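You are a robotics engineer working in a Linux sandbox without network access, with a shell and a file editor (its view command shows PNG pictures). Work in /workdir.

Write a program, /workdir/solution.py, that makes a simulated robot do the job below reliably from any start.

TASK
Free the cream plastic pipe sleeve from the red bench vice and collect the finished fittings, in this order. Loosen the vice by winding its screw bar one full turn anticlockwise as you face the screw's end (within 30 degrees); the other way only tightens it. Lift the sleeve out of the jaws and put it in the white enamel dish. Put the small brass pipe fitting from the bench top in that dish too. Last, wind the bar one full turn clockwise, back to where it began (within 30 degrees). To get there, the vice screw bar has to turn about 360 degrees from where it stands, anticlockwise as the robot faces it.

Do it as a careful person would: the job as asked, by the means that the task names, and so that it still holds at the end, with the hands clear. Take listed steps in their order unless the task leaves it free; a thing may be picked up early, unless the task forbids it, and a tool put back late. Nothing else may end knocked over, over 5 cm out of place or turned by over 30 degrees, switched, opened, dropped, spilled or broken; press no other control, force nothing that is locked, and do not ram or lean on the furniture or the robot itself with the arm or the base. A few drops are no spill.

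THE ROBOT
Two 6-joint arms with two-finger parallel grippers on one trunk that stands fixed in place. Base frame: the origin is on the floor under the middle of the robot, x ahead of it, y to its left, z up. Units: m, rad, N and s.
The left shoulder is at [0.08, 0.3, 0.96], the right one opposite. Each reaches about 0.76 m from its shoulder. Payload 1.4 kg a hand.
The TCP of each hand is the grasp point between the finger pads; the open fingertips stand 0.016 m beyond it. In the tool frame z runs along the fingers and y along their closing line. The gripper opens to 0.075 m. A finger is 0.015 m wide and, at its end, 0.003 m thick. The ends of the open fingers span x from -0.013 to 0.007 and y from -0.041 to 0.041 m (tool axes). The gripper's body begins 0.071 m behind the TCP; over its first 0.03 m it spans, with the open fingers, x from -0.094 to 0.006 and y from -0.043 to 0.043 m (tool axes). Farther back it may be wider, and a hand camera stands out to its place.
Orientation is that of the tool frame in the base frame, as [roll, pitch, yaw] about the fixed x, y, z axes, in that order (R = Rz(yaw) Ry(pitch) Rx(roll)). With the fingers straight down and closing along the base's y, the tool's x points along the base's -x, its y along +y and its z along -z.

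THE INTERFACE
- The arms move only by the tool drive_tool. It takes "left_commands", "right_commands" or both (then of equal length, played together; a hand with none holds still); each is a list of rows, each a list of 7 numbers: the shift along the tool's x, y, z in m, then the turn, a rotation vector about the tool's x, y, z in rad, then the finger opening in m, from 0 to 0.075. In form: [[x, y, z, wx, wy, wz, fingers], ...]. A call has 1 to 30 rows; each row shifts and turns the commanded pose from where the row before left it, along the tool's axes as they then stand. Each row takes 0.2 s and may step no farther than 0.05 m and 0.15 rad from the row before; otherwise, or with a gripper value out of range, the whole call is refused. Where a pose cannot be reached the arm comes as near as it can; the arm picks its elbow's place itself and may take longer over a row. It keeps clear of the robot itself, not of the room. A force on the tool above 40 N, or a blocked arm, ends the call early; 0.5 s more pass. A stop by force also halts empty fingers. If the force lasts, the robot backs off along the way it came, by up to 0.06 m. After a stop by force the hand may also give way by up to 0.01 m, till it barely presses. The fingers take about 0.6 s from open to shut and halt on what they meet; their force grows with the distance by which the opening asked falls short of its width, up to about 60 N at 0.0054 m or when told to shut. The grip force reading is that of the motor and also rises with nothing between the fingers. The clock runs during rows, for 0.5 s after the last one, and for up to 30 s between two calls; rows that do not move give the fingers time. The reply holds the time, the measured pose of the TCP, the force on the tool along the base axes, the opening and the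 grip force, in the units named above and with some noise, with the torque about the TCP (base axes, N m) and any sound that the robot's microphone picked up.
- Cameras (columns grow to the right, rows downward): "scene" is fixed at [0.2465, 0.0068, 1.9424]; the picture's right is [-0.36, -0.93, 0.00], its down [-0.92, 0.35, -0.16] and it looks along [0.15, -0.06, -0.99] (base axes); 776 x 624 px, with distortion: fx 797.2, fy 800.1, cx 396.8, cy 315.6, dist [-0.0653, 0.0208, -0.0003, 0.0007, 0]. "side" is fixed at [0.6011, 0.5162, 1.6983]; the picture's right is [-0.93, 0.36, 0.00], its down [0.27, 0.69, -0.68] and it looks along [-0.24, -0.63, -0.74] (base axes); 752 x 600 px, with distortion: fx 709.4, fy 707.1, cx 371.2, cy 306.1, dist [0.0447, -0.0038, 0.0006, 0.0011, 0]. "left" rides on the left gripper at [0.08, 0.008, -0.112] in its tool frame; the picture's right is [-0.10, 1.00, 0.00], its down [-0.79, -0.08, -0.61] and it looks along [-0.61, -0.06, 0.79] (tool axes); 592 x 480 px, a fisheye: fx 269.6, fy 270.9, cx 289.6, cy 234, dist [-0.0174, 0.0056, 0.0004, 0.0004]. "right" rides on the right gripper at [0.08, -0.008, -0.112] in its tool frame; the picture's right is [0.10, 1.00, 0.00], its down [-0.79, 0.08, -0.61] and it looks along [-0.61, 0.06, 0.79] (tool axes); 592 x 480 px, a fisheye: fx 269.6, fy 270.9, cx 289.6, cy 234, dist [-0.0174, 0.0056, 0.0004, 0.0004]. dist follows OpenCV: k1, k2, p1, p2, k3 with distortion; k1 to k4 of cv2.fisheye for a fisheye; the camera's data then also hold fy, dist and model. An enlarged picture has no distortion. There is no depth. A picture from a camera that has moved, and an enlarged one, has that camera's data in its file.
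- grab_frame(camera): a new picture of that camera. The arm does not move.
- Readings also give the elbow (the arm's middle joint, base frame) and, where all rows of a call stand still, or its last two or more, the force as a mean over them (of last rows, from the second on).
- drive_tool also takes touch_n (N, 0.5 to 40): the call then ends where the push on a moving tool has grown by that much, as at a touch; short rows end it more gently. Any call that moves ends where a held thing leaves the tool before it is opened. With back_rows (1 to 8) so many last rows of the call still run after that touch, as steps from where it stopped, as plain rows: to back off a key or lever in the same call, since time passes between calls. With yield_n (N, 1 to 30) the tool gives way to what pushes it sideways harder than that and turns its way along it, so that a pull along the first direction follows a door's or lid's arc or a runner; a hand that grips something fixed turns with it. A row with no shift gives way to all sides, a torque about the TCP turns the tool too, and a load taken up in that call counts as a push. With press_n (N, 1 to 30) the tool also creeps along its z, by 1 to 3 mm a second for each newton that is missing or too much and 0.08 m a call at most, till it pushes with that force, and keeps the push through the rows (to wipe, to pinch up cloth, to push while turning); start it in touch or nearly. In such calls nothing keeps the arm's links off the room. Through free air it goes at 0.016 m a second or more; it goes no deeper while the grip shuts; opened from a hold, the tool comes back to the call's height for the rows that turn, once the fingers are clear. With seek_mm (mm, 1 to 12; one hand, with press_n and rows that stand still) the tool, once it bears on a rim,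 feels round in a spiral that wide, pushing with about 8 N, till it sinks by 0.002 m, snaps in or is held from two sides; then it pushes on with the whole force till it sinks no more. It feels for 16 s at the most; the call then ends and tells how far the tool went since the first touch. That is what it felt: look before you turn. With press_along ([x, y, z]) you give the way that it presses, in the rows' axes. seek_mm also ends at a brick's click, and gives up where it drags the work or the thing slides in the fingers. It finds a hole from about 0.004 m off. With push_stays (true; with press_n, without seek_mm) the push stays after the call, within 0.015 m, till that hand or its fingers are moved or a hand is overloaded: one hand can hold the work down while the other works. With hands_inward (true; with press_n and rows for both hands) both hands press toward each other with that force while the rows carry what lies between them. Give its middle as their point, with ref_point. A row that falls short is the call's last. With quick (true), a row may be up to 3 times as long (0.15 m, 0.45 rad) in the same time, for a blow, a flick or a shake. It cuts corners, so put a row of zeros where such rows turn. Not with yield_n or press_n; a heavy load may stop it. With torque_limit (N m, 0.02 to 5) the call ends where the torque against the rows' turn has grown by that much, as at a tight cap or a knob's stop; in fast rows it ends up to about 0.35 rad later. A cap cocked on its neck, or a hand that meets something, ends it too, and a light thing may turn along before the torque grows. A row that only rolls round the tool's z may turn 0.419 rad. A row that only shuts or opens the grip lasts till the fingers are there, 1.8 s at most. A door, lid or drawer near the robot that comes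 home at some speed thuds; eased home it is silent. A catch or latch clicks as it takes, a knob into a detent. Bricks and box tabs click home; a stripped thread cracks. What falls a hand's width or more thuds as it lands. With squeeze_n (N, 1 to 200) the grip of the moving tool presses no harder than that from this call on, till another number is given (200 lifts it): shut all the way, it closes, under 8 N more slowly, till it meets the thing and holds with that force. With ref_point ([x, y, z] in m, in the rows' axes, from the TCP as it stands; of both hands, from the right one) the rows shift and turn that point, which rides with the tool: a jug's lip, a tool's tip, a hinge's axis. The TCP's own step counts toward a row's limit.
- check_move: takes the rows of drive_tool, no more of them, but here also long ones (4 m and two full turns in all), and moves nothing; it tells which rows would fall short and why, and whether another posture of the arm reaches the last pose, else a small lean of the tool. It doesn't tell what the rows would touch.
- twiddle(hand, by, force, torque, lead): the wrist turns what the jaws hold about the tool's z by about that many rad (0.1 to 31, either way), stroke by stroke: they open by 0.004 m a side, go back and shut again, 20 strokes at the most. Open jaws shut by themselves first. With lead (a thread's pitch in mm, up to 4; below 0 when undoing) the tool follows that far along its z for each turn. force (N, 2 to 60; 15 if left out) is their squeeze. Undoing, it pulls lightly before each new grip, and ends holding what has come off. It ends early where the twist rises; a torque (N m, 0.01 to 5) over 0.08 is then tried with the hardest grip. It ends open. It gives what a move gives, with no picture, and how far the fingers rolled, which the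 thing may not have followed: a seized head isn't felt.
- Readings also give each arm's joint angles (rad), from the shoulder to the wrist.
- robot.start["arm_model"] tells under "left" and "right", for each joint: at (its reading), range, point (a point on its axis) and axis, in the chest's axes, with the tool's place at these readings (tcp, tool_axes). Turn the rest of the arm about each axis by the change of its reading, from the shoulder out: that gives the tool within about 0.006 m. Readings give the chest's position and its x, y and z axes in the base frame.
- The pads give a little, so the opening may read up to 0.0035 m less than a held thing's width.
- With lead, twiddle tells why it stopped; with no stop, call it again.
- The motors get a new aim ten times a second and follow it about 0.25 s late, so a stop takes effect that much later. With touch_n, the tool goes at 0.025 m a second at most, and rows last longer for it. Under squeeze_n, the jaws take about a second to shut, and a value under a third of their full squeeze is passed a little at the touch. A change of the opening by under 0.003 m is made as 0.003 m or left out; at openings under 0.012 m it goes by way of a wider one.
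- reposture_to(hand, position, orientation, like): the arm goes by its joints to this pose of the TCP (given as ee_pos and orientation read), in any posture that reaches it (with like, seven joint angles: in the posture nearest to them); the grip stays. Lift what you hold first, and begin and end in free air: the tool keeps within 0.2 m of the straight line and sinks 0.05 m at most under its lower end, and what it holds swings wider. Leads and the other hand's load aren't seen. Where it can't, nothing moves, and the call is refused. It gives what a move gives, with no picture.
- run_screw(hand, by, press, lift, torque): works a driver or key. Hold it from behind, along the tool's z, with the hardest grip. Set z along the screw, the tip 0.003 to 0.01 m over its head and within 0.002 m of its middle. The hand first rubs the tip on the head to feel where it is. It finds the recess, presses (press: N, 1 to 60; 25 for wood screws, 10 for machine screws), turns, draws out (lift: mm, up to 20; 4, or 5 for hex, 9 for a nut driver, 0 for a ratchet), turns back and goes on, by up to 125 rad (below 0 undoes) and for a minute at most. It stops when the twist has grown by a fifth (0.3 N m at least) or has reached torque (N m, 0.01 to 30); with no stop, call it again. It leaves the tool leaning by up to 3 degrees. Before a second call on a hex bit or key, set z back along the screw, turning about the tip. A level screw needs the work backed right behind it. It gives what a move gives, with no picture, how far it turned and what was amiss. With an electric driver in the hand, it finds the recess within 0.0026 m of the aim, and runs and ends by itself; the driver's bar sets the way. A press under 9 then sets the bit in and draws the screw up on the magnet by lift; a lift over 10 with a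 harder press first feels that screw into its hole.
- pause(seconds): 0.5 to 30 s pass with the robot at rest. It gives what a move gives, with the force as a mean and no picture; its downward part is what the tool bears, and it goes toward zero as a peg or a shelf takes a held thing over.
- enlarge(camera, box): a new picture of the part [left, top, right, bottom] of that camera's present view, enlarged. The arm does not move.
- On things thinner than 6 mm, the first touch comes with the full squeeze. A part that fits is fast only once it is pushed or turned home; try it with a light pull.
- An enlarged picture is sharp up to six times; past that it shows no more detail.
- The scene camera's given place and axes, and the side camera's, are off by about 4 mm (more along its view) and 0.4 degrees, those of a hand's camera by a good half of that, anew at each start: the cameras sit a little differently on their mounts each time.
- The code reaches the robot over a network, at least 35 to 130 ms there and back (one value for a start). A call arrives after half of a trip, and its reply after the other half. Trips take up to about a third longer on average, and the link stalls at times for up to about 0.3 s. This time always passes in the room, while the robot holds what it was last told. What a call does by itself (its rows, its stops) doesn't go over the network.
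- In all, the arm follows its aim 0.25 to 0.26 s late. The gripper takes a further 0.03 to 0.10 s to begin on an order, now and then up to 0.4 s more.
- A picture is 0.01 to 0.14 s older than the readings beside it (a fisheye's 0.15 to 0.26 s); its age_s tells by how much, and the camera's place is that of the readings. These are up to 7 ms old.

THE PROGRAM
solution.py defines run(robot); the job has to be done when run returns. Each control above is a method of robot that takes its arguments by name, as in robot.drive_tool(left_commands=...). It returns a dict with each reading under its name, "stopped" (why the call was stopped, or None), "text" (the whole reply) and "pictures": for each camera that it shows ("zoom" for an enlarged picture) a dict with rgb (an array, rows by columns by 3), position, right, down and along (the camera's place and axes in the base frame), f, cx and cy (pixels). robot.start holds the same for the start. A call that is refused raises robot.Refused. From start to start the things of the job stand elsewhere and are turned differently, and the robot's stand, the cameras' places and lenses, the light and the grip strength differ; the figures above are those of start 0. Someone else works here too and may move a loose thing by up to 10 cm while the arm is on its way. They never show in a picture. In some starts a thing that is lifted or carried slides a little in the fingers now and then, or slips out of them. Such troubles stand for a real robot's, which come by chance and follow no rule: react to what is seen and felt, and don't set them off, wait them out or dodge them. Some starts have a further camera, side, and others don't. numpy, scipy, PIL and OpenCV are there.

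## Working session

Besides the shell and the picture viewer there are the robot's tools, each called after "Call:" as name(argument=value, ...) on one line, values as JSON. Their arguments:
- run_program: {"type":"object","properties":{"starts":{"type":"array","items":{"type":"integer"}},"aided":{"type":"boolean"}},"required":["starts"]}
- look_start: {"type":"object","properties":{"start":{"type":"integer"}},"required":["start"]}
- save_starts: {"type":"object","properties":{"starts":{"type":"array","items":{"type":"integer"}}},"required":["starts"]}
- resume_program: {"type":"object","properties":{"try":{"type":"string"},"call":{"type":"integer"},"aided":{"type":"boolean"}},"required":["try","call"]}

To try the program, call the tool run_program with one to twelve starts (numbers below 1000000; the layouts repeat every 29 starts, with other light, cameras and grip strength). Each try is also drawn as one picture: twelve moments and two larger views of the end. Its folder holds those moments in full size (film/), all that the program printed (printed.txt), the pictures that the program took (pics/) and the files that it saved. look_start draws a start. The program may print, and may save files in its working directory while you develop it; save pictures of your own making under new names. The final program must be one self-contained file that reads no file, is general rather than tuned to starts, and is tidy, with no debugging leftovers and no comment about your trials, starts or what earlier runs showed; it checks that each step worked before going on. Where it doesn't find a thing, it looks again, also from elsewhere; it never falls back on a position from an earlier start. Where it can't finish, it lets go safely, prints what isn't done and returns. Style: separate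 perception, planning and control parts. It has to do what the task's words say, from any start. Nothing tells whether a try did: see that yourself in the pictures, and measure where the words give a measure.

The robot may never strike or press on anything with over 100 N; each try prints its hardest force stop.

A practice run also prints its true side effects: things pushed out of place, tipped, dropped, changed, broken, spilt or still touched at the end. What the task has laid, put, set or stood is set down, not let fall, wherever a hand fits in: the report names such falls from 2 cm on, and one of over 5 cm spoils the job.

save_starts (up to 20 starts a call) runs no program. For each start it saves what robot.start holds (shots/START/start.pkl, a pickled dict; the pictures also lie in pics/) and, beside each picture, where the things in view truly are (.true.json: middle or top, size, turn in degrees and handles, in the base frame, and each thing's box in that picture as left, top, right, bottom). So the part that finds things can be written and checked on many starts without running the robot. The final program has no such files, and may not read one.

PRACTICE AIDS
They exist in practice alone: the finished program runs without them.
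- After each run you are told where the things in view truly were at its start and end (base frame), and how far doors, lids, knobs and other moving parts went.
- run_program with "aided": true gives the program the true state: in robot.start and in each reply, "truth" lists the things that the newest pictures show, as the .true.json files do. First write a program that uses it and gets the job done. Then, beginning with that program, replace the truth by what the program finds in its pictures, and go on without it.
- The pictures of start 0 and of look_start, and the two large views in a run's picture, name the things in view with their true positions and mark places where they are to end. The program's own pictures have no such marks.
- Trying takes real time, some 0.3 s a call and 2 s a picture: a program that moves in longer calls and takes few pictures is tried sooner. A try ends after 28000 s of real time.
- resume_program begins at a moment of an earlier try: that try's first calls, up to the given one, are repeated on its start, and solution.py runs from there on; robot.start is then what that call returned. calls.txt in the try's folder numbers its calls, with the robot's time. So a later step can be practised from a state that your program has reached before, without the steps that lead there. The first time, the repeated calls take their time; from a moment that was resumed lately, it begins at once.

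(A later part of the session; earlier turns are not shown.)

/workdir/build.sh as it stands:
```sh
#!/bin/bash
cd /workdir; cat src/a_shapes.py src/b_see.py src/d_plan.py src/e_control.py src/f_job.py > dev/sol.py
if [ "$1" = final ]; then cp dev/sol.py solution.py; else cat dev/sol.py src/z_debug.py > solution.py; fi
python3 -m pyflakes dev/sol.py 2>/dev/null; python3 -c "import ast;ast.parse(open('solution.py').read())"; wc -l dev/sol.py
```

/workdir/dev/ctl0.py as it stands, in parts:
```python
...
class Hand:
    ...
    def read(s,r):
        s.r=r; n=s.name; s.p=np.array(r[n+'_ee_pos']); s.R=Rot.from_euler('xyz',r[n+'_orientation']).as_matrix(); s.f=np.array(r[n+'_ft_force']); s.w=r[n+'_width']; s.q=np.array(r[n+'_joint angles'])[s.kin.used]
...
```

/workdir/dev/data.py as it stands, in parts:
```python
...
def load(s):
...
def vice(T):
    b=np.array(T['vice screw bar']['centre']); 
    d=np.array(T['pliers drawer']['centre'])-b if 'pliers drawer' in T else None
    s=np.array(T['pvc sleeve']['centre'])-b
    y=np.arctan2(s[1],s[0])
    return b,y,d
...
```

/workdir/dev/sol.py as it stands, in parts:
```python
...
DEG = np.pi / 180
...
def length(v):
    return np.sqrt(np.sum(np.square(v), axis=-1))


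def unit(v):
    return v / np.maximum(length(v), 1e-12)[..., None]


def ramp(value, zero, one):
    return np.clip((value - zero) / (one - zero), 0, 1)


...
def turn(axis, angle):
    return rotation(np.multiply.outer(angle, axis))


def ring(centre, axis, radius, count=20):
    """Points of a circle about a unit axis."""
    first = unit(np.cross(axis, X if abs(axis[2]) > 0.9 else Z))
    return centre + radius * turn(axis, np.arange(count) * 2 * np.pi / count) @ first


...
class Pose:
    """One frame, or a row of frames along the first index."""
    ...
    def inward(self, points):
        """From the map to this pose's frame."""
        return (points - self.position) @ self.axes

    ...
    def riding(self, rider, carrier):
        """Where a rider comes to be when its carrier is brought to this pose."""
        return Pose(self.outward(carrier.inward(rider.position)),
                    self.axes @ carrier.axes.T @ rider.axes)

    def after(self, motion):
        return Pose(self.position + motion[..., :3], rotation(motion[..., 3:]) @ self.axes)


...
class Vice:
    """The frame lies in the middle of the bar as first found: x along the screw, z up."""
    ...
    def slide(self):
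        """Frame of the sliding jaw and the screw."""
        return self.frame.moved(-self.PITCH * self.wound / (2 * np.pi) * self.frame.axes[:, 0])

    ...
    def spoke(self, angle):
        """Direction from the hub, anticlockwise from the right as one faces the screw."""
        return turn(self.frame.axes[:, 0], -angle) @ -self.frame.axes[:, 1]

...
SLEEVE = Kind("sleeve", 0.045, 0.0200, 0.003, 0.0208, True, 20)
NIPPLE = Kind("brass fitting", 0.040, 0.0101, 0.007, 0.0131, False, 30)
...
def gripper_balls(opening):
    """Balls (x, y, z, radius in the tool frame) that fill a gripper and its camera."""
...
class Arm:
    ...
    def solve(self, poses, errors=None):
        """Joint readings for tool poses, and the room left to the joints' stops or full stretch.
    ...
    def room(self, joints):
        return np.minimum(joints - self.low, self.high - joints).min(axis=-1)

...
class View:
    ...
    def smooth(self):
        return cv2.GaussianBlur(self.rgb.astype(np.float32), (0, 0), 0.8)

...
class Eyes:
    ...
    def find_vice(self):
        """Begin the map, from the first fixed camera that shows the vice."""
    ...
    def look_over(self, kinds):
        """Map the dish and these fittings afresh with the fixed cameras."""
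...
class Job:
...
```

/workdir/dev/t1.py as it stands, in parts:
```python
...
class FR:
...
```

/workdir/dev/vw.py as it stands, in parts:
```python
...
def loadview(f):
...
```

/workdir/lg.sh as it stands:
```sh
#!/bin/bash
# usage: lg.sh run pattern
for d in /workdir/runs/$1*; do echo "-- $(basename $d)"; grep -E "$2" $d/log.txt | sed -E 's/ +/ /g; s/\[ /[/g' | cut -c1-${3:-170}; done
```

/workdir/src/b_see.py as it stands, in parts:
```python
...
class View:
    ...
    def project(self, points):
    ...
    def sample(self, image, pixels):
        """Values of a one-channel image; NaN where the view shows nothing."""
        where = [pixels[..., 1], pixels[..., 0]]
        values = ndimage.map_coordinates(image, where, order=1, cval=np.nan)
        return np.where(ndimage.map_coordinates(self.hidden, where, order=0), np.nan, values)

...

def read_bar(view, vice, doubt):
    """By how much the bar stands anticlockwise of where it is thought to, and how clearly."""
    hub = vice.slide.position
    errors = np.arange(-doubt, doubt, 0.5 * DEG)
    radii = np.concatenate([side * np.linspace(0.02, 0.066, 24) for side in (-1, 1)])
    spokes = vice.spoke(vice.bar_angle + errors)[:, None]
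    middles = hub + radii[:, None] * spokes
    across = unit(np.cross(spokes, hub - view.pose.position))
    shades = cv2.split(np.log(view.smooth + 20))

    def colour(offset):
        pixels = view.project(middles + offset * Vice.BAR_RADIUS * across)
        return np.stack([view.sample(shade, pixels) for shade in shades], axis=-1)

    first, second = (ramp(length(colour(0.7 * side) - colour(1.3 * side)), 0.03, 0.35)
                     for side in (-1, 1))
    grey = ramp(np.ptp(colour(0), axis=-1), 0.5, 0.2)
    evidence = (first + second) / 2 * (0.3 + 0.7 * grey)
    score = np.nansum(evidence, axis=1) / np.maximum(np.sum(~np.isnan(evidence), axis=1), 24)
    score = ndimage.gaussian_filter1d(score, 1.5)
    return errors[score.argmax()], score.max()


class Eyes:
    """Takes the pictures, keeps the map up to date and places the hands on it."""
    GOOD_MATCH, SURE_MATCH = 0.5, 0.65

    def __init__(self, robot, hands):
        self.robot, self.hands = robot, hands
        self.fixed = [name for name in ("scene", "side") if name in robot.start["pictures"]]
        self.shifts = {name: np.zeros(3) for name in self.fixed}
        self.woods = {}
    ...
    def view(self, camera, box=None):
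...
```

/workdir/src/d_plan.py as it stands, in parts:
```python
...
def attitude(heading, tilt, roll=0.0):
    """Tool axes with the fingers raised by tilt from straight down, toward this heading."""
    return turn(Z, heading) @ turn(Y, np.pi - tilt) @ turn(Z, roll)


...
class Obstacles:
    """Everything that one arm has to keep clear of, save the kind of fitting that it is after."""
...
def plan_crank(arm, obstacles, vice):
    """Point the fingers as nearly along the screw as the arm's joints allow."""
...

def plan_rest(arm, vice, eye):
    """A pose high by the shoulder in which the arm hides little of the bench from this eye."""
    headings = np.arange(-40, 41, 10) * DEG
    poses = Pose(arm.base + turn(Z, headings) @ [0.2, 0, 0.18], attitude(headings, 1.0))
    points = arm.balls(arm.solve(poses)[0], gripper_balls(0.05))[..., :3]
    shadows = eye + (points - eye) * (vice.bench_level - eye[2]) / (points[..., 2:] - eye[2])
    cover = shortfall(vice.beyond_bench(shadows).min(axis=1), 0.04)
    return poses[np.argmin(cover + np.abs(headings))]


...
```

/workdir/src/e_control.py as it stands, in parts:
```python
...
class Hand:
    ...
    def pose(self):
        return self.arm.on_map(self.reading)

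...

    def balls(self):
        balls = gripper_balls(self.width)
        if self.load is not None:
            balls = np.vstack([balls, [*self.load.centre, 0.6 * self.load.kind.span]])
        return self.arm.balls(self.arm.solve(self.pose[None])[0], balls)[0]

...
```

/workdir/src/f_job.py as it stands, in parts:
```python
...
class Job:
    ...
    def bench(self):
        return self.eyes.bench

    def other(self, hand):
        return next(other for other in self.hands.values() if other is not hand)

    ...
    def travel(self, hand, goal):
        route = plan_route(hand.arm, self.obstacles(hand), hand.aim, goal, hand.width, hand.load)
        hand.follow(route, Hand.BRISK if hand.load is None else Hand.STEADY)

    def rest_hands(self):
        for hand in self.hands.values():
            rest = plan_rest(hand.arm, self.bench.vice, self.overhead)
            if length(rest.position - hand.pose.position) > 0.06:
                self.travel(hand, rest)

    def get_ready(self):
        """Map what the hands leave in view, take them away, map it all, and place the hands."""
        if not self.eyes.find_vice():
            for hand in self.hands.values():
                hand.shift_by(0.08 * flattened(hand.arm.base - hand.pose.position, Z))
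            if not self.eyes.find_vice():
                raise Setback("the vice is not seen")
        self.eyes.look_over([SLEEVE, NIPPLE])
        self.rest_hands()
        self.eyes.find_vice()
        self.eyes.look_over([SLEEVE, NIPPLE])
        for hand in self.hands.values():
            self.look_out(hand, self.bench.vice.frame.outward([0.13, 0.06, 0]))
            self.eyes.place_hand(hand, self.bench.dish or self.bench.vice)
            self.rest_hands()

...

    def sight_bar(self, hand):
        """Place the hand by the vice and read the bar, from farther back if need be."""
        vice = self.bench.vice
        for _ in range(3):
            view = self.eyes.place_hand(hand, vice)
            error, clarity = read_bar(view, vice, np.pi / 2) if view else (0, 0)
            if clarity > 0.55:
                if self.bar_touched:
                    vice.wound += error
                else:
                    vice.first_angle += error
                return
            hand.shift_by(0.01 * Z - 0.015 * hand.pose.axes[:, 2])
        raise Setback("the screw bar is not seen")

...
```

```bash
cd /workdir && cp -r src src_bak2 && python3 - <<'E'
p='src/d_plan.py'; s=open(p).read()
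s=s.replace('''def plan_rest(arm, vice, eye):
    """A pose high by the shoulder in which the arm hides little of the bench from this eye."""
    headings = np.arange(-40, 41, 10) * DEG
    poses = Pose(arm.base + turn(Z, headings) @ [0.2, 0, 0.18], attitude(headings, 1.0))
''','''def drawn_in(arm, heading):
    """A pose high by the shoulder."""
    return Pose(arm.base + turn(Z, heading) @ [0.2, 0, 0.18], attitude(heading, 1.0))


def plan_rest(arm, vice, eye):
    """A pose in which the arm hides little of the bench from this eye."""
    headings = np.arange(-40, 41, 10) * DEG
    poses = drawn_in(arm, headings)
''')
open(p,'w').write(s)

p='src/e_control.py'; s=open(p).read()
s=s.replace('''    def balls(self):
        balls = gripper_balls(self.width)''','''    def balls(self, pose=None):
        balls = gripper_balls(self.width)''')
s=s.replace("self.arm.solve(self.pose[None])[0], balls)[0]","self.arm.solve((pose or self.pose)[None])[0], balls)[0]")
open(p,'w').write(s)

p='src/f_job.py'; s=open(p).read()
s=s.replace('''        for hand in self.hands.values():
            rest = plan_rest(''','''        """The hand that is farther out goes first."""
        for hand in sorted(self.hands.values(),
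                           key=lambda hand: -length(hand.pose.position - hand.arm.base)):
            rest = plan_rest(''')
s=s.replace('''        self.rest_hands()
        _, crank, hand = min(((*plan_crank(hand.arm, self.obstacles(hand), vice), hand)
                              for hand in self.hands.values()), key=lambda plan: plan[0])
''','''        self.rest_hands()
        _, hand, crank, aside = min(self.winding_plans(), key=lambda plan: plan[0])
        if aside is not None:
            self.travel(self.other(hand), aside)
''')
s=s.replace('''    def sight_bar(self, hand):''','''    def winding_plans(self):
        """Each a cost, a hand, its crank, and where the idle hand has to go to make room."""
        for hand in self.hands.values():
            idle = self.other(hand)
            outward = 35 * DEG * np.sign(idle.arm.base[1])
            for bother, aside in ((0, None), (4, drawn_in(idle.arm, outward))):
                obstacles = Obstacles(self.bench, idle.balls(aside))
                cost, crank = plan_crank(hand.arm, obstacles, self.bench.vice)
                yield cost + bother, hand, crank, aside

    def sight_bar(self, hand):''')
open(p,'w').write(s)

p='src/b_see.py'; s=open(p).read()
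old=s[s.index('def read_bar'):s.index('class Eyes')]
new='''def bar_scores(view, hub, spokes, sidestep):
    """How much the view looks like a bar along each spoke, which passes this far beside the hub."""
    radii = np.concatenate([side * np.linspace(0.02, 0.066, 24) for side in (-1, 1)])
    across = unit(np.cross(spokes, hub - view.pose.position))[:, None]
    middles = hub + radii[:, None] * spokes[:, None] + sidestep * across
    shades = cv2.split(np.log(view.smooth + 20))

    def colour(offset):
        pixels = view.project(middles + offset * Vice.BAR_RADIUS * across)
        return np.stack([view.sample(shade, pixels) for shade in shades], axis=-1)

    first, second = (ramp(length(colour(0.7 * side) - colour(1.3 * side)), 0.03, 0.35)
                     for side in (-1, 1))
    grey = ramp(np.ptp(colour(0), axis=-1), 0.5, 0.2)
    evidence = (first + second) / 2 * (0.3 + 0.7 * grey)
    score = np.nansum(evidence, axis=1) / np.maximum(np.sum(~np.isnan(evidence), axis=1), 24)
    return ndimage.gaussian_filter1d(score, 1.5)


def read_bar(view, vice):
    """By how much the bar stands anticlockwise of where it is thought to, and how clearly."""
    errors = np.arange(-90, 90, 0.5) * DEG
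    spokes = vice.spoke(vice.bar_angle + errors)
    score = np.max([bar_scores(view, vice.slide.position, spokes, sidestep) - 10 * abs(sidestep)
                    for sidestep in np.linspace(-0.006, 0.006, 9)], axis=0)
    return errors[score.argmax()], score.max()


'''
s=s.replace(old,new); open(p,'w').write(s)
p='src/f_job.py'; s=open(p).read(); s=s.replace('read_bar(view, vice, np.pi / 2)','read_bar(view, vice)'); open(p,'w').write(s)
E
./build.sh; cd dev; cat > t12.py <<'E'
from vw import *; import re,sys,time
from multiprocessing import Pool
def one(d):
    out=[]
    for l in open(d+'/log.txt'):
        m=re.search(r'#(\d+)\s+BAR thought (\S+) read (\S+) clarity (\S+) true (\S+)',l)
        if not m: continue
        v,B,dd=loadview(d+'/view%03d.pkl'%int(m[1]))
        pl=[x for x in open(d+'/log.txt') if '#%s '%m[1] in x and 'PLACE' in x][0]
        mo=np.array(re.search(r'\[([^\]]*)\]',pl)[1].split(),float)/[1e3,1e3,1e3,57,57,57]
        tool=Pose(*dd['tool']); v.pose=tool.after(-mo).riding(v.pose,tool)
        t=time.time(); e,c=read_bar(v,B.vice)
        out.append((os.path.basename(d),int(m[1]),float(m[3])-float(m[5]),float(m[4]),(B.vice.bar_angle+e)/DEG-float(m[5]),c,time.time()-t))
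    return out
if __name__=='__main__':
    R=sum(Pool(2).map(one,[d for p in sys.argv[1:] for d in sorted(glob.glob('/workdir/runs/%s*'%p))]),[])
    A=np.array([r[2:] for r in R]); print(len(A),'old rms %.1f max %.1f minclar %.2f | new rms %.1f max %.1f minclar %.2f time %.2f'%(A[:,0].std(),abs(A[:,0]).max(),A[:,1].min(),A[:,2].std(),abs(A[:,2]).max(),A[:,3].min(),A[:,4].mean()))
    for r in sorted(R,key=lambda r:-max(abs(r[4]),abs(r[2])))[:10]: print(r[:2],np.round(r[2:6],2).tolist())
E
python3 t12.py 013 014 020 022
```

```text
1811 dev/sol.py
222 old rms 2.0 max 12.4 minclar 0.63 | new rms 1.3 max 8.4 minclar 0.78 time 0.20
('022_start1000', 137) [12.4, 0.77, 3.42, 0.86]
('022_start1000', 150) [11.1, 0.77, -8.45, 0.81]
('022_start1000', 126) [9.6, 0.77, -7.85, 0.8]
('022_start1000', 21) [0.9, 0.66, -4.1, 0.81]
('020_start5', 133) [-0.9, 0.87, 4.08, 0.9]
('020_start16', 43) [-4.0, 0.87, -0.99, 0.94]
('022_start1000', 160) [0.5, 0.67, 3.49, 0.78]
('013_start53', 132) [3.4, 0.84, -0.56, 0.87]
('020_start6', 45) [-3.1, 0.86, -2.11, 0.94]
('014_start82', 30) [-3.1, 0.86, -2.65, 0.9]
```

```bash
cd /workdir/dev && python3 - <<'E'
import t12
from t12 import *
def rb(view,vice):
    errors = np.arange(-90, 90, 0.5) * DEG
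    spokes = vice.spoke(vice.bar_angle + errors)
    score = np.max([bar_scores(view, vice.slide.position, spokes, s) - 10 * abs(s) for s in np.linspace(-0.006, 0.006, 9)], axis=0)
    e=errors[score.argmax()]; far=abs((errors-e+np.pi/2)%np.pi-np.pi/2)>20*DEG
    return e,score[far].max()
t12.read_bar=rb
R=sum(Pool(2).map(one,[d for p in ('013','014','020','022') for d in sorted(glob.glob('/workdir/runs/%s*'%p))]),[])
print(np.round(np.percentile([r[5] for r in R],[50,90,99,100]),2).tolist())
E
```

```text
[0.36, 0.46, 0.63, 0.76]
```

Call:
run_program(starts=[1000,32], aided=true)

```text
start 1000: the program ran to its end; ended at 266 s after 123 calls; force stops 0; side effects: none; picture: runs/024_start1000/film.png
truly, at the start (base frame, m): vice screw bar middle [0.444, 0.274, 0.947], turned to 2159.6 degrees (shut 0.0, open 200.0); pvc sleeve middle [0.511, 0.336, 1.037], turned 43.0 degrees; enamel dish middle [0.708, 0.526, 0.919], turned 171.0 degrees; brass nipple middle [0.481, 0.639, 0.915], turned 24.0 degrees; pipe coupling middle [0.125, 0.896, 0.919], turned 43.0 degrees; water pump pliers middle [0.292, 0.883, 0.747], turned 43.0 degrees; vice jaw middle [0.499, 0.325, 0.971], slid to 0.036 (shut 0.0, open 0.08); pliers drawer middle [0.298, 0.888, 0.753], slid to 0.0 (shut 0.0, open 0.3); light bulb middle [0.477, 0.808, 0.954], turned 43.0 degrees; pliers middle [0.229, 0.951, 0.747], turned 43.0 degrees
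truly, at the end (base frame, m): vice screw bar middle [0.444, 0.274, 0.947], turned to 2160.4 degrees (shut 0.0, open 200.0); pvc sleeve middle [0.714, 0.55, 0.928], turned -14.0 degrees; enamel dish middle [0.708, 0.526, 0.919], turned 171.0 degrees; brass nipple middle [0.703, 0.501, 0.918], turned 8.0 degrees; vice jaw middle [0.499, 0.325, 0.971], slid to 0.036 (shut 0.0, open 0.08)
truly, parts that move: vice screw bar turns from 0 (shut) to 200 (open) degrees: 2159.6 at the start, 2159.4 to 2521.4 on the way, 2160.4 at the end; vice jaw slides from 0 (shut) to 80 (open) mm: 36 at the start, 36 to 42 on the way, 36 at the end; pliers drawer slides from 0 (shut) to 300 (open) mm: 0 at the start, 0 to 0 on the way, 0 at the end; compressor switch turns from 0 (shut) to 44 (open) degrees: -0 at the start, -0 to -0 on the way, -0 at the end; bench grinder switch turns from -7 (shut) to 7 (open) degrees: -7 at the start, -7 to -7 on the way, -7 at the end; bench grinder wheels turns from 0 (shut) to 180 (open) degrees: 0 at the start, 0 to 0 on the way, 0 at the end; lamp tester button slides from 0 (shut) to 3 (open) mm: -0 at the start, -0 to -0 on the way, -0 at the end

start 32: the program ran to its end; ended at 250 s after 120 calls; force stops 0; side effects: none; picture: runs/024_start32/film.png
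truly, at the start (base frame, m): vice screw bar middle [0.365, 0.165, 0.951], turned to 2160.0 degrees (shut 0.0, open 200.0); pvc sleeve middle [0.431, 0.229, 1.042], turned 44.0 degrees; enamel dish middle [0.542, 0.428, 0.924], turned -10.0 degrees; brass nipple middle [0.096, 0.621, 0.919], turned -172.0 degrees; light bulb middle [0.283, 0.601, 0.958], turned 44.0 degrees; blown light bulb middle [0.378, 0.568, 0.958], turned 44.0 degrees; light bulb middle [0.348, 0.663, 0.958], turned 44.0 degrees; vice jaw middle [0.419, 0.217, 0.975], slid to 0.036 (shut 0.0, open 0.08); pipe coupling middle [0.032, 0.78, 0.923], turned 44.0 degrees; pliers drawer middle [0.205, 0.776, 0.758], slid to 0.0 (shut 0.0, open 0.3)
truly, at the end (base frame, m): vice screw bar middle [0.365, 0.165, 0.951], turned to 2154.7 degrees (shut 0.0, open 200.0); pvc sleeve middle [0.554, 0.441, 0.927], turned -22.0 degrees; enamel dish middle [0.542, 0.428, 0.924], turned -10.0 degrees; brass nipple middle [0.528, 0.41, 0.922], turned 146.0 degrees; vice jaw middle [0.419, 0.217, 0.975], slid to 0.0359 (shut 0.0, open 0.08); blown light bulb middle [0.378, 0.568, 0.958], turned 44.0 degrees; light bulb middle [0.283, 0.601, 0.958], turned 44.0 degrees
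truly, parts that move: vice screw bar turns from 0 (shut) to 200 (open) degrees: 2160 at the start, 2154.7 to 2522.6 on the way, 2154.7 at the end; vice jaw slides from 0 (shut) to 80 (open) mm: 36 at the start, 35.9 to 42 on the way, 35.9 at the end; pliers drawer slides from 0 (shut) to 300 (open) mm: 0 at the start, 0 to 0 on the way, 0 at the end; compressor switch turns from 0 (shut) to 44 (open) degrees: -0 at the start, -0 to -0 on the way, -0 at the end; bench grinder switch turns from -7 (shut) to 7 (open) degrees: -7 at the start, -7 to -7 on the way, -7 at the end; bench grinder wheels turns from 0 (shut) to 180 (open) degrees: 0 at the start, 0 to 0 on the way, 0 at the end; lamp tester button slides from 0 (shut) to 3 (open) mm: -0 at the start, -0 to -0 on the way, -0 at the end; pipe welder switch turns from 0 (shut) to 44 (open) degrees: -0 at the start, -0 to -0 on the way, -0 at the end
```

```bash
cd /workdir && ./lg.sh 023 'crank|BAR|SETBACK|TEXT|PLACE|END' 130
```

```text
-- 023*grep: /workdir/runs/023*/log.txt: No such file or directory
```

```bash
cd /workdir && ./lg.sh 024 'crank|BAR|SETBACK|TEXT|PLACE|END' 64 | tr '\n' '|' | fold -w 4000
```

```text
-- 024_start1000| 21.6 #14 NOPLACE right Dish 0.97/0.30 [9.4 2.6 -4.2 -0.5 0.8 -1| 28.8 #17 PLACE left Dish 0.93/0.80 [1.4 2.8 4.6 -0.3 -2.7 1.7] | 31.5 #18 crank R 524.1 [100. 0. -0.]| 31.5 #18 crank R 0.0 [100. 0. -0.]| 31.5 #18 crank L 9.8 [79.1 -45.7 -40.7]| 31.5 #18 crank L 9.8 [79.1 -45.7 -40.7]| 41.3 #22 PLACE right Vice 0.88 [-1.4 0.1 -1.8 0.5 0.5 -0.3] err| 41.3 #22 BAR thought 0.0 read -1.0 clarity 0.93 true -0.4| 63.7 #32 PLACE right Vice 0.92 [-7. 2. 3.4 0.6 -0.3 0.5] err [-| 63.7 #32 BAR thought 175.5 read 180.0 clarity 0.91 true 180.6| 73.3 #36 PLACE right Vice 0.89 [7. -2. -3.9 -0.4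 0.6 -0.8] err | 73.3 #36 BAR thought 180.0 read 180.5 clarity 0.94 true 180.6| 94.7 #45 PLACE right Vice 0.92 [-5.3 1.6 3.1 0.5 -0.3 0.6] err | 94.7 #45 BAR thought 356.7 read 360.7 clarity 0.91 true 361.1|112.4 #53 PLACE left Vice 0.95 [-1.3 -0.5 -2.3 -0.3 -0. -0.4] er|114.9 #55 PLACE left Vice 0.89 [-0.3 1.9 0.8 0.1 -0.1 0.2] err [|131.3 #61 PLACE left Dish 0.43/0.55 [-3.5 -1.6 1.4 0.5 -0.7 -0.3|161.0 #77 PLACE left brass fitting 0.76/0.48/0.93 [2.1 4. 0.2 -0|163.5 #79 PLACE left brass fitting 0.68/0.47/0.93 [0.8 0.7 -0.2 |178.2 #85 PLACE left Dish 0.71 [-1.1 -4.9 2.3 0.4 -0.5 -0.4] err|196.6 #96 crank R 132.7 [100. 0. -0.]|196.6 #96 crank R 0.0 [100. 0. -0.]|196.6 #96 crank L 9.7 [72.1 -52.4 -45.4]|196.6 #96 crank L 9.7 [72.1 -52.4 -45.4]|208.5 #100 PLACE right Vice 0.95 [-0.3 -1. -0.5 -0.1 0.2 0.1] er|208.5 #100 BAR thought 360.7 read 361.2 clarity 0.95 true 361.1|229.0 #109 PLACE right Vice 0.87 [2.1 1.8 -1.3 -0.2 0.3 -0.2] er|229.0 #109 BAR thought 180.7 read 177.7 clarity 0.91 true 181.1|238.4 #113 PLACE right Vice 0.93 [-1.8 -0.8 1.5 0.2 -0.1 0.2] er|238.4 #113 BAR thought 177.7 read 181.2 clarity 0.95 true 181.1|256.8 #121 PLACE right Vice 0.88 [1.8 0.9 -1.2 -0.1 0.2 -0.1] er|256.8 #121 BAR thought 0.3 read -1.7 clarity 0.91 true 0.4|266.0 #123 END cpu 32|-- 024_start32| 18.4 #14 NOPLACE right Dish 0.96/0.00 [-3.5 1.5 17.8 2.9 -1.7 -| 25.2 #17 PLACE left Dish 0.93/0.88 [-0.6 -7.3 -3. -0.2 -0.1 -1.| 27.8 #18 crank R 112.4 [99.5 -0. -10.5]| 27.8 #18 crank R 0.7 [99.5 -0. -10.5]| 27.8 #18 crank L 301.9 [79.1 -57.5 -20.8]| 27.8 #18 crank L 301.9 [79.1 -57.5 -20.8]| 37.2 #22 PLACE right Vice 0.93 [-7.6 1.8 2. 0.9 0. 0. ] err [13| 37.2 #22 BAR thought 0.0 read -1.0 clarity 0.92 true 0.0| 56.6 #31 PLACE right Vice 0.95 [-2.8 -7. 3.4 0.5 -0.1 -0.5] err| 56.6 #31 BAR thought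 180.2 read 182.7 clarity 0.99 true 183.2| 65.8 #35 PLACE right Vice 0.99 [5.1 0.1 -3.7 -0.4 0.5 -0.3] err| 65.8 #35 BAR thought 182.7 read 182.2 clarity 0.89 true 183.2| 84.9 #44 PLACE right Vice 0.95 [-4.2 -0.5 2.5 0.6 -0.1 0.4] err| 84.9 #44 BAR thought 360.2 read 362.2 clarity 0.98 true 362.6|103.6 #52 PLACE left Vice 0.90 [-2. 3.8 2.4 -0.5 0.9 -0.1] err [|105.7 #54 PLACE left Vice 0.85 [-0.4 2. 0.6 -0.1 0.1 0. ] err [3|120.9 #60 PLACE left Dish 1.00 [-4.1 3.4 1.9 0.2 -0.6 -0.2] err |150.9 #76 PLACE left brass fitting 0.00/0.96 [-5.6 1.4 -2. 0.8 0|153.2 #78 PLACE left brass fitting 1.00 [-0.7 0.2 0.6 0.1 0. -0.|169.3 #84 PLACE left Dish 0.52/0.65 [0.2 -1.7 -0.3 -0. 0.2 -0.1]|183.6 #93 crank R 78.1 [98.8 0. -15.6]|183.6 #93 crank R 0.3 [98.8 0. -15.6]|183.6 #93 crank L 549.2 [79.9 -58.1 -15.6]|183.6 #93 crank L 549.2 [79.9 -58.1 -15.6]|195.2 #97 PLACE right Vice 0.93 [-0. -0.4 -0.2 -0.1 0.1 0.1] err|195.2 #97 BAR thought 362.2 read 362.7 clarity 0.97 true 362.6|214.4 #106 PLACE right Vice 0.95 [1.6 2.2 -0.9 -0.4 0.3 -0.1] er|214.4 #106 BAR thought 177.2 read 178.2 clarity 0.89 true 178.6|223.5 #110 PLACE right Vice 0.91 [-1. -0.9 1.3 0.3 -0. 0.1] err |223.5 #110 BAR thought 178.2 read 178.7 clarity 0.98 true 178.6|241.3 #118 PLACE right Vice 0.92 [1.3 1.2 -0.6 -0.3 0.1 0. ] err|241.3 #118 BAR thought -7.3 read -5.8 clarity 0.91 true -5.3|250.1 #120 END cpu 35|
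```

View /workdir/runs/024_start1000/film.png

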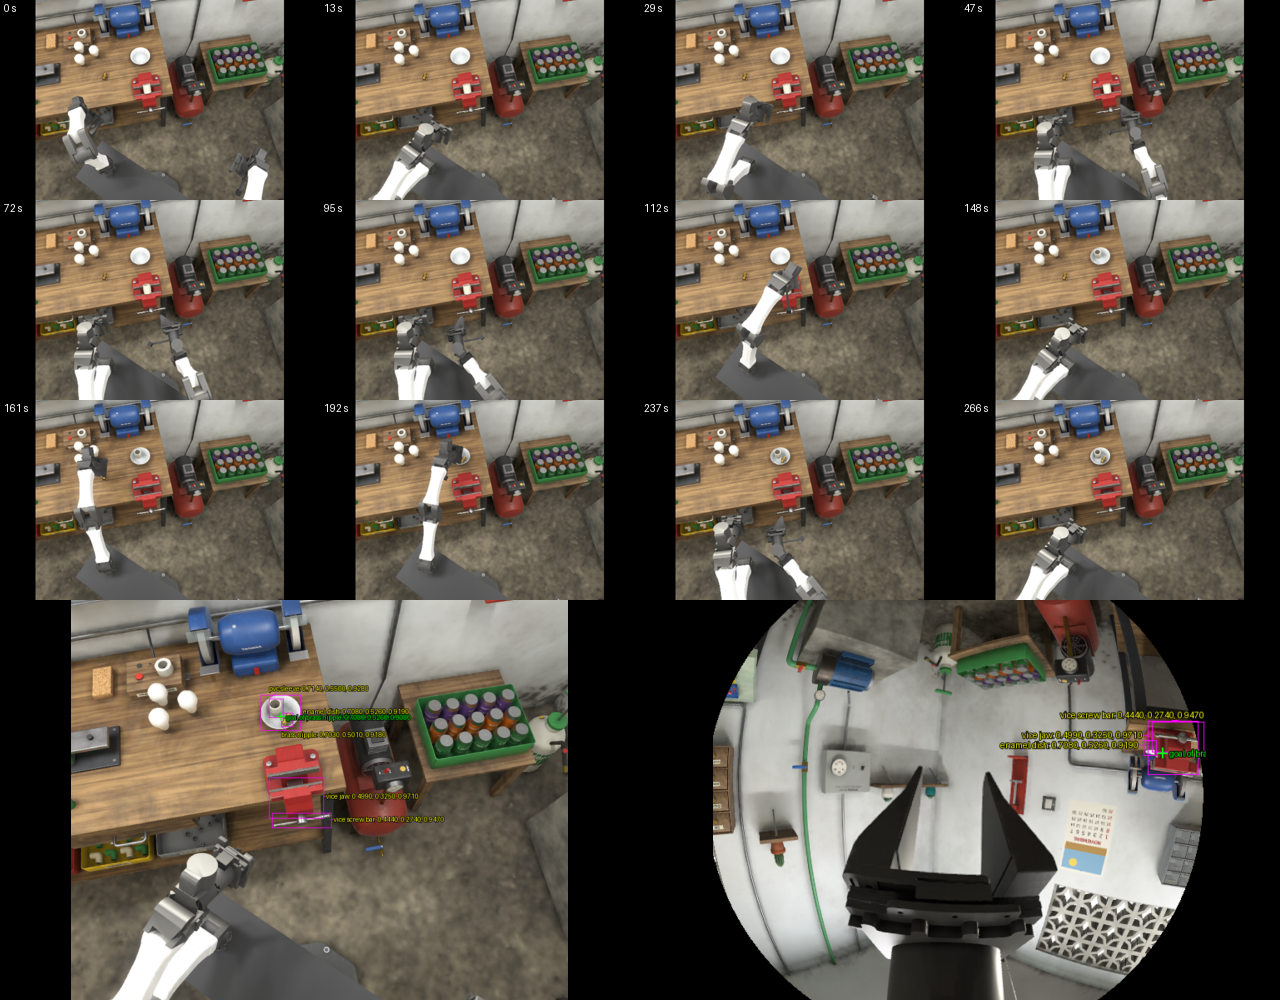

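```bash
cd /workdir && sed -i 's/if clarity > 0.55:/if clarity > 0.6:/' src/f_job.py && ./build.sh && ls dev; cat dev/t6.py | head -40
```

```text
1811 dev/sol.py
cam0.py
col.py
cr.py
ctl0.py
d.py
data.py
e1.py
e2.py
e3.py
e4.py
e5.py
e6.py
err.pkl
final_v1.py
k.py
kin.py
kin2.py
q.py
s1.py
s2.py
s3.py
s4.py
sol.py
st.py
t1.out
t1.py
t10.py
t11.py
t12.py
t2.out
t2.py
t5.py
t6.py
t7.py
t8.py
t9.py
vm.py
vw.py
from t2 import *
def one(i):
    s=i%100; rng=np.random.default_rng(i)
    st,T=load(s); B=bench_of(T); A={h:Arm(st,h) for h in ('left','right')}; eye=np.array(st['pictures']['scene']['position'])
    rest={h:A[h].balls(A[h].solve(plan_rest(A[h],B.vice,eye))[0][None],gripper_balls(.05))[0] for h in A}; oth={'left':'right','right':'left'}
    n=B.fittings[NIPPLE]; B.fittings[SLEEVE]=Fitting(SLEEVE,B.dish.foot+[0,-.015,.028],Z)
    while True:
        c=n.centre+turn(Z,rng.uniform(0,7))@X*rng.uniform(.05,.105)
        if B.vice.beyond_bench(c)<-.025 and B.dish.off_centre(c)>.085 and all(length((c-b)[:2])>.05 for b in B.bulbs) and all(length((c-b)[:2])>.04 for b in B.clutter): break
    n.centre=c; n.axis=turn(Z,rng.uniform(0,7))@X
    P=[]
    for h in A:
        if length(c-A[h].shoulder)>.76: continue
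        O=Obstacles(B,rest[oth[h]],NIPPLE)
        for e in [False,True]:
            k,g=plan_grasp(A[h],O,n,e); P.append((k,h,e,tl(g.visit.pose)))
    return (*min(P,default=(9999,'-',0,'')),i,round(float(length((c-A['left'].shoulder)[:2])),3),round(float(min([length((c-b)[:2]) for b in B.bulbs],default=1)),3),round(float(-B.vice.beyond_bench(c)),3),int(np.degrees(np.arccos(abs(n.axis@flattened(c-A['left'].base,Z))))))
if __name__=='__main__':
    from multiprocessing import Pool
    R=sorted(Pool(2).map(one,range(300)),reverse=True)
    for r in R[:32]: print('%.0f'%r[0],*r[1:])
```

Call:
save_starts(starts=[2000,2001,2002,2003,2004,2005,2006,2007,2008,2009,2010,2011,2012,2013,2014,2015,2016,2017,2018,2019])

```text
shots/2000: start.pkl, pics/000_scene.true.json, pics/000_right.true.json, pics/000_left.true.json, pics/000_side.true.json
shots/2001: start.pkl, pics/000_scene.true.json, pics/000_right.true.json, pics/000_left.true.json, pics/000_side.true.json
shots/2002: start.pkl, pics/000_scene.true.json, pics/000_right.true.json, pics/000_left.true.json, pics/000_side.true.json
shots/2003: start.pkl, pics/000_scene.true.json, pics/000_right.true.json, pics/000_left.true.json, pics/000_side.true.json
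shots/2004: start.pkl, pics/000_scene.true.json, pics/000_right.true.json, pics/000_left.true.json, pics/000_side.true.json
shots/2005: start.pkl, pics/000_scene.true.json, pics/000_right.true.json, pics/000_left.true.json, pics/000_side.true.json
shots/2006: start.pkl, pics/000_scene.true.json, pics/000_right.true.json, pics/000_left.true.json, pics/000_side.true.json
shots/2007: start.pkl, pics/000_scene.true.json, pics/000_right.true.json, pics/000_left.true.json, pics/000_side.true.json
shots/2008: start.pkl, pics/000_scene.true.json, pics/000_right.true.json, pics/000_left.true.json, pics/000_side.true.json
shots/2009: start.pkl, pics/000_scene.true.json, pics/000_right.true.json, pics/000_left.true.json, pics/000_side.true.json
shots/2010: start.pkl, pics/000_scene.true.json, pics/000_right.true.json, pics/000_left.true.json, pics/000_side.true.json
shots/2011: start.pkl, pics/000_scene.true.json, pics/000_right.true.json, pics/000_left.true.json, pics/000_side.true.json
shots/2012: start.pkl, pics/000_scene.true.json, pics/000_right.true.json, pics/000_left.true.json, pics/000_side.true.json
shots/2013: start.pkl, pics/000_scene.true.json, pics/000_right.true.json, pics/000_left.true.json, pics/000_side.true.json
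shots/2014: start.pkl, pics/000_scene.true.json, pics/000_right.true.json, pics/000_left.true.json, pics/000_side.true.json
shots/2015: start.pkl, pics/000_scene.true.json, pics/000_right.true.json, pics/000_left.true.json, pics/000_side.true.json
shots/2016: start.pkl, pics/000_scene.true.json, pics/000_right.true.json, pics/000_left.true.json, pics/000_side.true.json
shots/2017: start.pkl, pics/000_scene.true.json, pics/000_right.true.json, pics/000_left.true.json, pics/000_side.true.json
shots/2018: start.pkl, pics/000_scene.true.json, pics/000_right.true.json, pics/000_left.true.json, pics/000_side.true.json
shots/2019: start.pkl, pics/000_scene.true.json, pics/000_right.true.json, pics/000_left.true.json, pics/000_side.true.json
```

Call:
save_starts(starts=[2020,2021,2022,2023,2024,2025,2026,2027,2028,2029,2030,2031,2032,2033,2034,2035,2036,2037,2038,2039])

```text
shots/2020: start.pkl, pics/000_scene.true.json, pics/000_right.true.json, pics/000_left.true.json, pics/000_side.true.json
shots/2021: start.pkl, pics/000_scene.true.json, pics/000_right.true.json, pics/000_left.true.json, pics/000_side.true.json
shots/2022: start.pkl, pics/000_scene.true.json, pics/000_right.true.json, pics/000_left.true.json, pics/000_side.true.json
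shots/2023: start.pkl, pics/000_scene.true.json, pics/000_right.true.json, pics/000_left.true.json, pics/000_side.true.json
shots/2024: start.pkl, pics/000_scene.true.json, pics/000_right.true.json, pics/000_left.true.json, pics/000_side.true.json
shots/2025: start.pkl, pics/000_scene.true.json, pics/000_right.true.json, pics/000_left.true.json, pics/000_side.true.json
shots/2026: start.pkl, pics/000_scene.true.json, pics/000_right.true.json, pics/000_left.true.json, pics/000_side.true.json
shots/2027: start.pkl, pics/000_scene.true.json, pics/000_right.true.json, pics/000_left.true.json, pics/000_side.true.json
shots/2028: start.pkl, pics/000_scene.true.json, pics/000_right.true.json, pics/000_left.true.json, pics/000_side.true.json
shots/2029: start.pkl, pics/000_scene.true.json, pics/000_right.true.json, pics/000_left.true.json, pics/000_side.true.json
shots/2030: start.pkl, pics/000_scene.true.json, pics/000_right.true.json, pics/000_left.true.json, pics/000_side.true.json
shots/2031: start.pkl, pics/000_scene.true.json, pics/000_right.true.json, pics/000_left.true.json, pics/000_side.true.json
shots/2032: start.pkl, pics/000_scene.true.json, pics/000_right.true.json, pics/000_left.true.json, pics/000_side.true.json
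shots/2033: start.pkl, pics/000_scene.true.json, pics/000_right.true.json, pics/000_left.true.json, pics/000_side.true.json
shots/2034: start.pkl, pics/000_scene.true.json, pics/000_right.true.json, pics/000_left.true.json, pics/000_side.true.json
shots/2035: start.pkl, pics/000_scene.true.json, pics/000_right.true.json, pics/000_left.true.json, pics/000_side.true.json
shots/2036: start.pkl, pics/000_scene.true.json, pics/000_right.true.json, pics/000_left.true.json, pics/000_side.true.json
shots/2037: start.pkl, pics/000_scene.true.json, pics/000_right.true.json, pics/000_left.true.json, pics/000_side.true.json
shots/2038: start.pkl, pics/000_scene.true.json, pics/000_right.true.json, pics/000_left.true.json, pics/000_side.true.json
shots/2039: start.pkl, pics/000_scene.true.json, pics/000_right.true.json, pics/000_left.true.json, pics/000_side.true.json
```

Call:
save_starts(starts=[2040,2041,2042,2043,2044,2045,2046,2047,2048,2049,2050,2051,2052,2053,2054,2055,2056,2057,2058,2059])

```text
shots/2040: start.pkl, pics/000_scene.true.json, pics/000_right.true.json, pics/000_left.true.json, pics/000_side.true.json
shots/2041: start.pkl, pics/000_scene.true.json, pics/000_right.true.json, pics/000_left.true.json, pics/000_side.true.json
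shots/2042: start.pkl, pics/000_scene.true.json, pics/000_right.true.json, pics/000_left.true.json, pics/000_side.true.json
shots/2043: start.pkl, pics/000_scene.true.json, pics/000_right.true.json, pics/000_left.true.json, pics/000_side.true.json
shots/2044: start.pkl, pics/000_scene.true.json, pics/000_right.true.json, pics/000_left.true.json, pics/000_side.true.json
shots/2045: start.pkl, pics/000_scene.true.json, pics/000_right.true.json, pics/000_left.true.json, pics/000_side.true.json
shots/2046: start.pkl, pics/000_scene.true.json, pics/000_right.true.json, pics/000_left.true.json, pics/000_side.true.json
shots/2047: start.pkl, pics/000_scene.true.json, pics/000_right.true.json, pics/000_left.true.json, pics/000_side.true.json
shots/2048: start.pkl, pics/000_scene.true.json, pics/000_right.true.json, pics/000_left.true.json, pics/000_side.true.json
shots/2049: start.pkl, pics/000_scene.true.json, pics/000_right.true.json, pics/000_left.true.json, pics/000_side.true.json
shots/2050: start.pkl, pics/000_scene.true.json, pics/000_right.true.json, pics/000_left.true.json, pics/000_side.true.json
shots/2051: start.pkl, pics/000_scene.true.json, pics/000_right.true.json, pics/000_left.true.json, pics/000_side.true.json
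shots/2052: start.pkl, pics/000_scene.true.json, pics/000_right.true.json, pics/000_left.true.json, pics/000_side.true.json
shots/2053: start.pkl, pics/000_scene.true.json, pics/000_right.true.json, pics/000_left.true.json, pics/000_side.true.json
shots/2054: start.pkl, pics/000_scene.true.json, pics/000_right.true.json, pics/000_left.true.json, pics/000_side.true.json
shots/2055: start.pkl, pics/000_scene.true.json, pics/000_right.true.json, pics/000_left.true.json, pics/000_side.true.json
shots/2056: start.pkl, pics/000_scene.true.json, pics/000_right.true.json, pics/000_left.true.json, pics/000_side.true.json
shots/2057: start.pkl, pics/000_scene.true.json, pics/000_right.true.json, pics/000_left.true.json, pics/000_side.true.json
shots/2058: start.pkl, pics/000_scene.true.json, pics/000_right.true.json, pics/000_left.true.json, pics/000_side.true.json
shots/2059: start.pkl, pics/000_scene.true.json, pics/000_right.true.json, pics/000_left.true.json, pics/000_side.true.json
```

```bash
cd /workdir/dev && python3 - <<'E'
from t2 import *
from collections import defaultdict
D=defaultdict(list)
for s in ALL:
    st,T=load(s); b,y,_=vice(T); D[(s%29,tuple(b[:2].round(3).tolist()),int(round(np.degrees(y))))].append(s)
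import os,glob
ran={int(d.split('start')[1]) for d in glob.glob('/workdir/runs/0*') if int(os.path.basename(d)[:3])>=12}
last=None
for k in sorted(D):
    if k[0]!=last: print('\n%2d'%k[0],end=' '); last=k[0]
    print(k[1],k[2],D[k],'' if ran&set(D[k]) else 'NOTRUN',end=' | ')
E
```

```text
 0 (0.374, -0.187) -6 [0, 29, 58, 87, 2001, 2030, 2059] NOTRUN | 
 1 (0.376, -0.161) -5 [1, 59, 2002, 2031]  | (0.417, -0.265) -5 [30, 88] NOTRUN | 
 2 (0.376, -0.179) -4 [31, 60, 89, 2003, 2032] NOTRUN | (0.525, -0.19) -5 [2] NOTRUN | 
 3 (0.365, 0.165) 44 [32]  | (0.373, -0.241) -1 [3, 61, 2033]  | (0.375, -0.141) -1 [90, 2004]  | 
 4 (0.354, -0.204) -3 [4, 33, 62, 91, 2005, 2034]  | 
 5 (0.371, 0.186) 41 [5, 63, 92, 2006, 2035]  | (0.394, -0.131) -3 [34] NOTRUN | 
 6 (0.375, -0.202) 4 [6]  | (0.528, -0.241) 4 [35, 64, 2007]  | (0.574, -0.187) 4 [93, 2036]  | 
 7 (0.388, -0.133) 2 [7]  | (0.391, -0.233) 2 [36, 2008] NOTRUN | (0.66, -0.093) 47 [65, 94, 2037]  | 
 8 (0.415, 0.116) 41 [8, 37, 66, 95, 2009, 2038] NOTRUN | 
 9 (0.392, -0.154) 3 [9, 38, 67, 96, 2010, 2039]  | 
10 (0.382, -0.236) -6 [10, 39, 68, 97, 2011, 2040]  | 
11 (0.373, -0.139) 4 [11, 40, 69, 98, 2012, 2041]  | 
12 (0.398, -0.175) -4 [12, 41, 70, 99, 2013, 2042]  | 
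13 (0.394, -0.104) 5 [13, 42, 71]  | (0.458, -0.249) 5 [2014] NOTRUN | (0.503, -0.195) 5 [2043] NOTRUN | 
14 (0.368, 0.135) 43 [14]  | (0.436, 0.062) 43 [72] NOTRUN | (0.441, 0.203) 43 [2015] NOTRUN | (0.444, 0.274) 43 [43, 1000, 2044]  | 
15 (0.456, 0.086) 46 [15, 44, 73, 2016, 2045]  | 
16 (0.394, -0.167) 5 [16, 45, 74, 2017, 2046]  | 
17 (0.372, -0.123) 4 [17, 2047] NOTRUN | (0.378, -0.222) 3 [75] NOTRUN | (0.431, -0.269) 3 [46, 2018]  | 
18 (0.392, -0.183) 2 [47, 2048]  | (0.396, -0.283) 2 [18, 76, 2019] NOTRUN | 
19 (0.435, -0.179) 5 [19, 77] NOTRUN | (0.489, -0.225) 5 [48, 2020, 2049]  | 
20 (0.402, -0.163) -2 [20, 49, 78, 2021, 2050]  | 
21 (0.384, -0.162) 6 [21, 50, 79, 2022, 2051] NOTRUN | 
22 (0.392, -0.221) 5 [80]  | (0.401, -0.32) 5 [22, 2023, 2052]  | (0.504, 0.127) 50 [51]  | 
23 (0.369, -0.149) -1 [23, 52, 81, 2024] NOTRUN | (0.416, -0.3) -1 [2053] NOTRUN | 
24 (0.349, 0.155) 40 [2025, 2054] NOTRUN | (0.357, -0.138) -5 [53]  | (0.452, -0.196) -6 [24]  | (0.58, -0.043) 40 [82]  | 
25 (0.358, 0.165) 44 [83, 2026, 2055] NOTRUN | (0.37, -0.137) -1 [25, 54] NOTRUN | 
26 (0.412, -0.151) 4 [26, 55, 84, 2027, 2056] NOTRUN | 
27 (0.403, -0.097) 2 [27, 85, 2057] NOTRUN | (0.506, -0.194) 2 [56, 2028]  | 
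28 (0.367, -0.219) -4 [57, 2058] NOTRUN | (0.417, -0.222) -4 [86] NOTRUN | (0.463, -0.275) -4 [28, 2000] NOTRUN | (0.517, -0.229) -4 [2029] NOTRUN | 
```

```bash
cd /workdir/dev && python3 t2.py 2014 2043 2015 2053 2025 2029 2026 2009; cat t1.py | head -40
```

```text
2014 l  9.4(36) r  0.7( 9) | r    0.5 37/ 0 d 0    4.3 48/30 off 19 fall 12 | lE   3.6 38/ 0 d 8    6.2 50/10 off 24 fall 12  17s
2043 l  4.1(23) r  0.3( 8) | r    0.8 45/ 0 d 0    7.9 62/ 4 off 14 fall 13 | lE   3.8 43/ 0 d 8    7.5 51/ 3 off 26 fall 16  10s
2015 l 99.0(20) r  0.0( 3) | l    0.7 42/ 0 d 0    5.5 58/29 off 20 fall 12 | l    1.8 25/ 0 d 8    6.3 48/ 3 off 24 fall 11  17s
2053 l 99.0(36) r  1.3(17) | r    0.5 35/ 0 d 0    4.0 47/31 off 19 fall 12 | l    2.4 43/ 0 d 9    6.8 48/ 5 off 23 fall  9  15s
2025 l 99.0(37) r 50.7( 8) | l    0.6 40/ 0 d 0    2.0 10/ 9 off 16 fall  6 | lE   3.1 19/ 0 d 8    3.9 27/ 8 off 25 fall  8  14s
2029 l  6.0(30) r  0.5(12) | r    0.7 44/ 0 d 0   10.8 70/ 1 off 13 fall 14 | lE   6.5 54/ 0 d 8    9.3 56/ 0 off 26 fall 17  10s
2026 l 99.0(36) r  1.9( 9) | l    0.7 41/ 0 d 0    2.0 14/11 off 17 fall  6 | lE   3.0  5/ 0 d 7    4.2 28/ 5 off 26 fall  8  14s
2009 l 99.0(24) r  0.2( 8) | l    0.9 42/ 2 d 1    3.0 31/22 off 18 fall  9 | lE   3.1 18/ 0 d 7    2.2 32/ 3 off 19 fall  5  13s
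from sol import *; from data import *
import sys,warnings; warnings.simplefilter('ignore')
np.set_printoptions(precision=1,suppress=True,linewidth=170)
class FR:
    def __init__(s,st): s.start=st
    def grab_frame(s,camera): return s.start
    def enlarge(s,camera,box):
        p=dict(s.start['pictures'][camera]); k=620/(box[3]-box[1])
        p['rgb']=cv2.resize(p['rgb'][box[1]:box[3],box[0]:box[2]],None,fx=k,fy=k,interpolation=cv2.INTER_CUBIC)
        p['fy']=p.get('fy',p['f'])*k; p['f']*=k; p['cx']=(p['cx']-box[0]+.5)*k-.5; p['cy']=(p['cy']-box[1]+.5)*k-.5
        return {'pictures':{'zoom':p}}
def one(s):
    st,T=load(s); j=Job(FR(st)); e=j.eyes; b,y,_=vice(T)
    if not e.find_vice(): return '%d novice'%s
    B=e.bench; o='%2d'%s; tr=lambda n:(np.array(T[n]['centre'])-b)@turn(Z,y)
    for cam in ('scene','side'):
        B.dish=None; B.fittings={}; e.survey(cam,[]); v=e.view(cam); o+=' |'+(' nodish' if B.dish is None else '')
        for seek,n in ((e.sleeves,'pvc sleeve'),(e.nipples,'brass nipple')):
            L=[(length(B.vice.frame.inward(f.centre)-tr(n))<.012,m) for f,m in seek(cam,v)]
            hid=np.isnan(v.sample(v.smooth[...,0],v.project(ring(B.vice.frame.outward(tr(n)),Z,.015)))).mean()
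            t=max([m for k,m in L if k],default=0); f=max([m for k,m in L if not k],default=0)
            o+=' %s %.2f/%.2f'%(n[-6],t,f)+('h' if hid>.2 else '')+('!!' if (t<.68 and hid<=.2) or f>.5 else '')
    return o
if __name__=='__main__':
    from multiprocessing import Pool
    for o in Pool(2).imap(one,[int(x) for x in sys.argv[1:]] or ALL): print(o)
```

```bash
cd /workdir/dev && cat > t13.py <<'E'
from t1 import *
def one(s):
    st,T=load(s); st['pictures'].pop('side',None); j=Job(FR(st)); e=j.eyes; b,y,_=vice(T)
    if not e.find_vice(): return '%d novice'%s
    B=e.bench; o=''; tr=lambda n:(np.array(T[n]['centre'])-b)@turn(Z,y)
    e.look_over([SLEEVE,NIPPLE]); v=e.view('scene')
    if length(B.vice.frame.position-b)>.025: o+=' viceoff %s'%((B.vice.frame.position-b)*1e3)
    for f,n in ((B.dish and B.dish.foot+.018*Z,'enamel dish'),(SLEEVE in B.fittings and B.fittings[SLEEVE].centre,'pvc sleeve'),(NIPPLE in B.fittings and B.fittings[NIPPLE].centre,'brass nipple')):
        hid=np.isnan(v.sample(v.smooth[...,0],v.project(ring(B.vice.frame.outward(tr(n)),Z,.02)))).mean()
        if f is None or f is False: o+=' no %s hid %.1f'%(n,hid)
        elif length(B.vice.frame.inward(f)-tr(n))>.008: o+=' %s off %s hid %.1f'%(n,(B.vice.frame.inward(f)-tr(n))*1e3,hid)
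    return o and '%d'%s+o
if __name__=='__main__':
    from multiprocessing import Pool
    for o in Pool(2).imap(one,[s for s in ALL if s>=2000]):
        if o: print(o)
E
python3 t13.py
```

```text
2002 no brass nipple hid 0.0
2003 no brass nipple hid 0.0
2004 no brass nipple hid 0.0
2011 no brass nipple hid 0.0
2017 brass nipple off [-9.6 -0.1 -0.9] hid 0.2
2018 no brass nipple hid 0.0
2033 no brass nipple hid 0.0
2038 no brass nipple hid 0.0
2039 no brass nipple hid 0.0
2046 brass nipple off [-8.2 -2.5  0.1] hid 0.0
2048 no brass nipple hid 0.0
2053 no brass nipple hid 0.0
2057 no brass nipple hid 0.0
```

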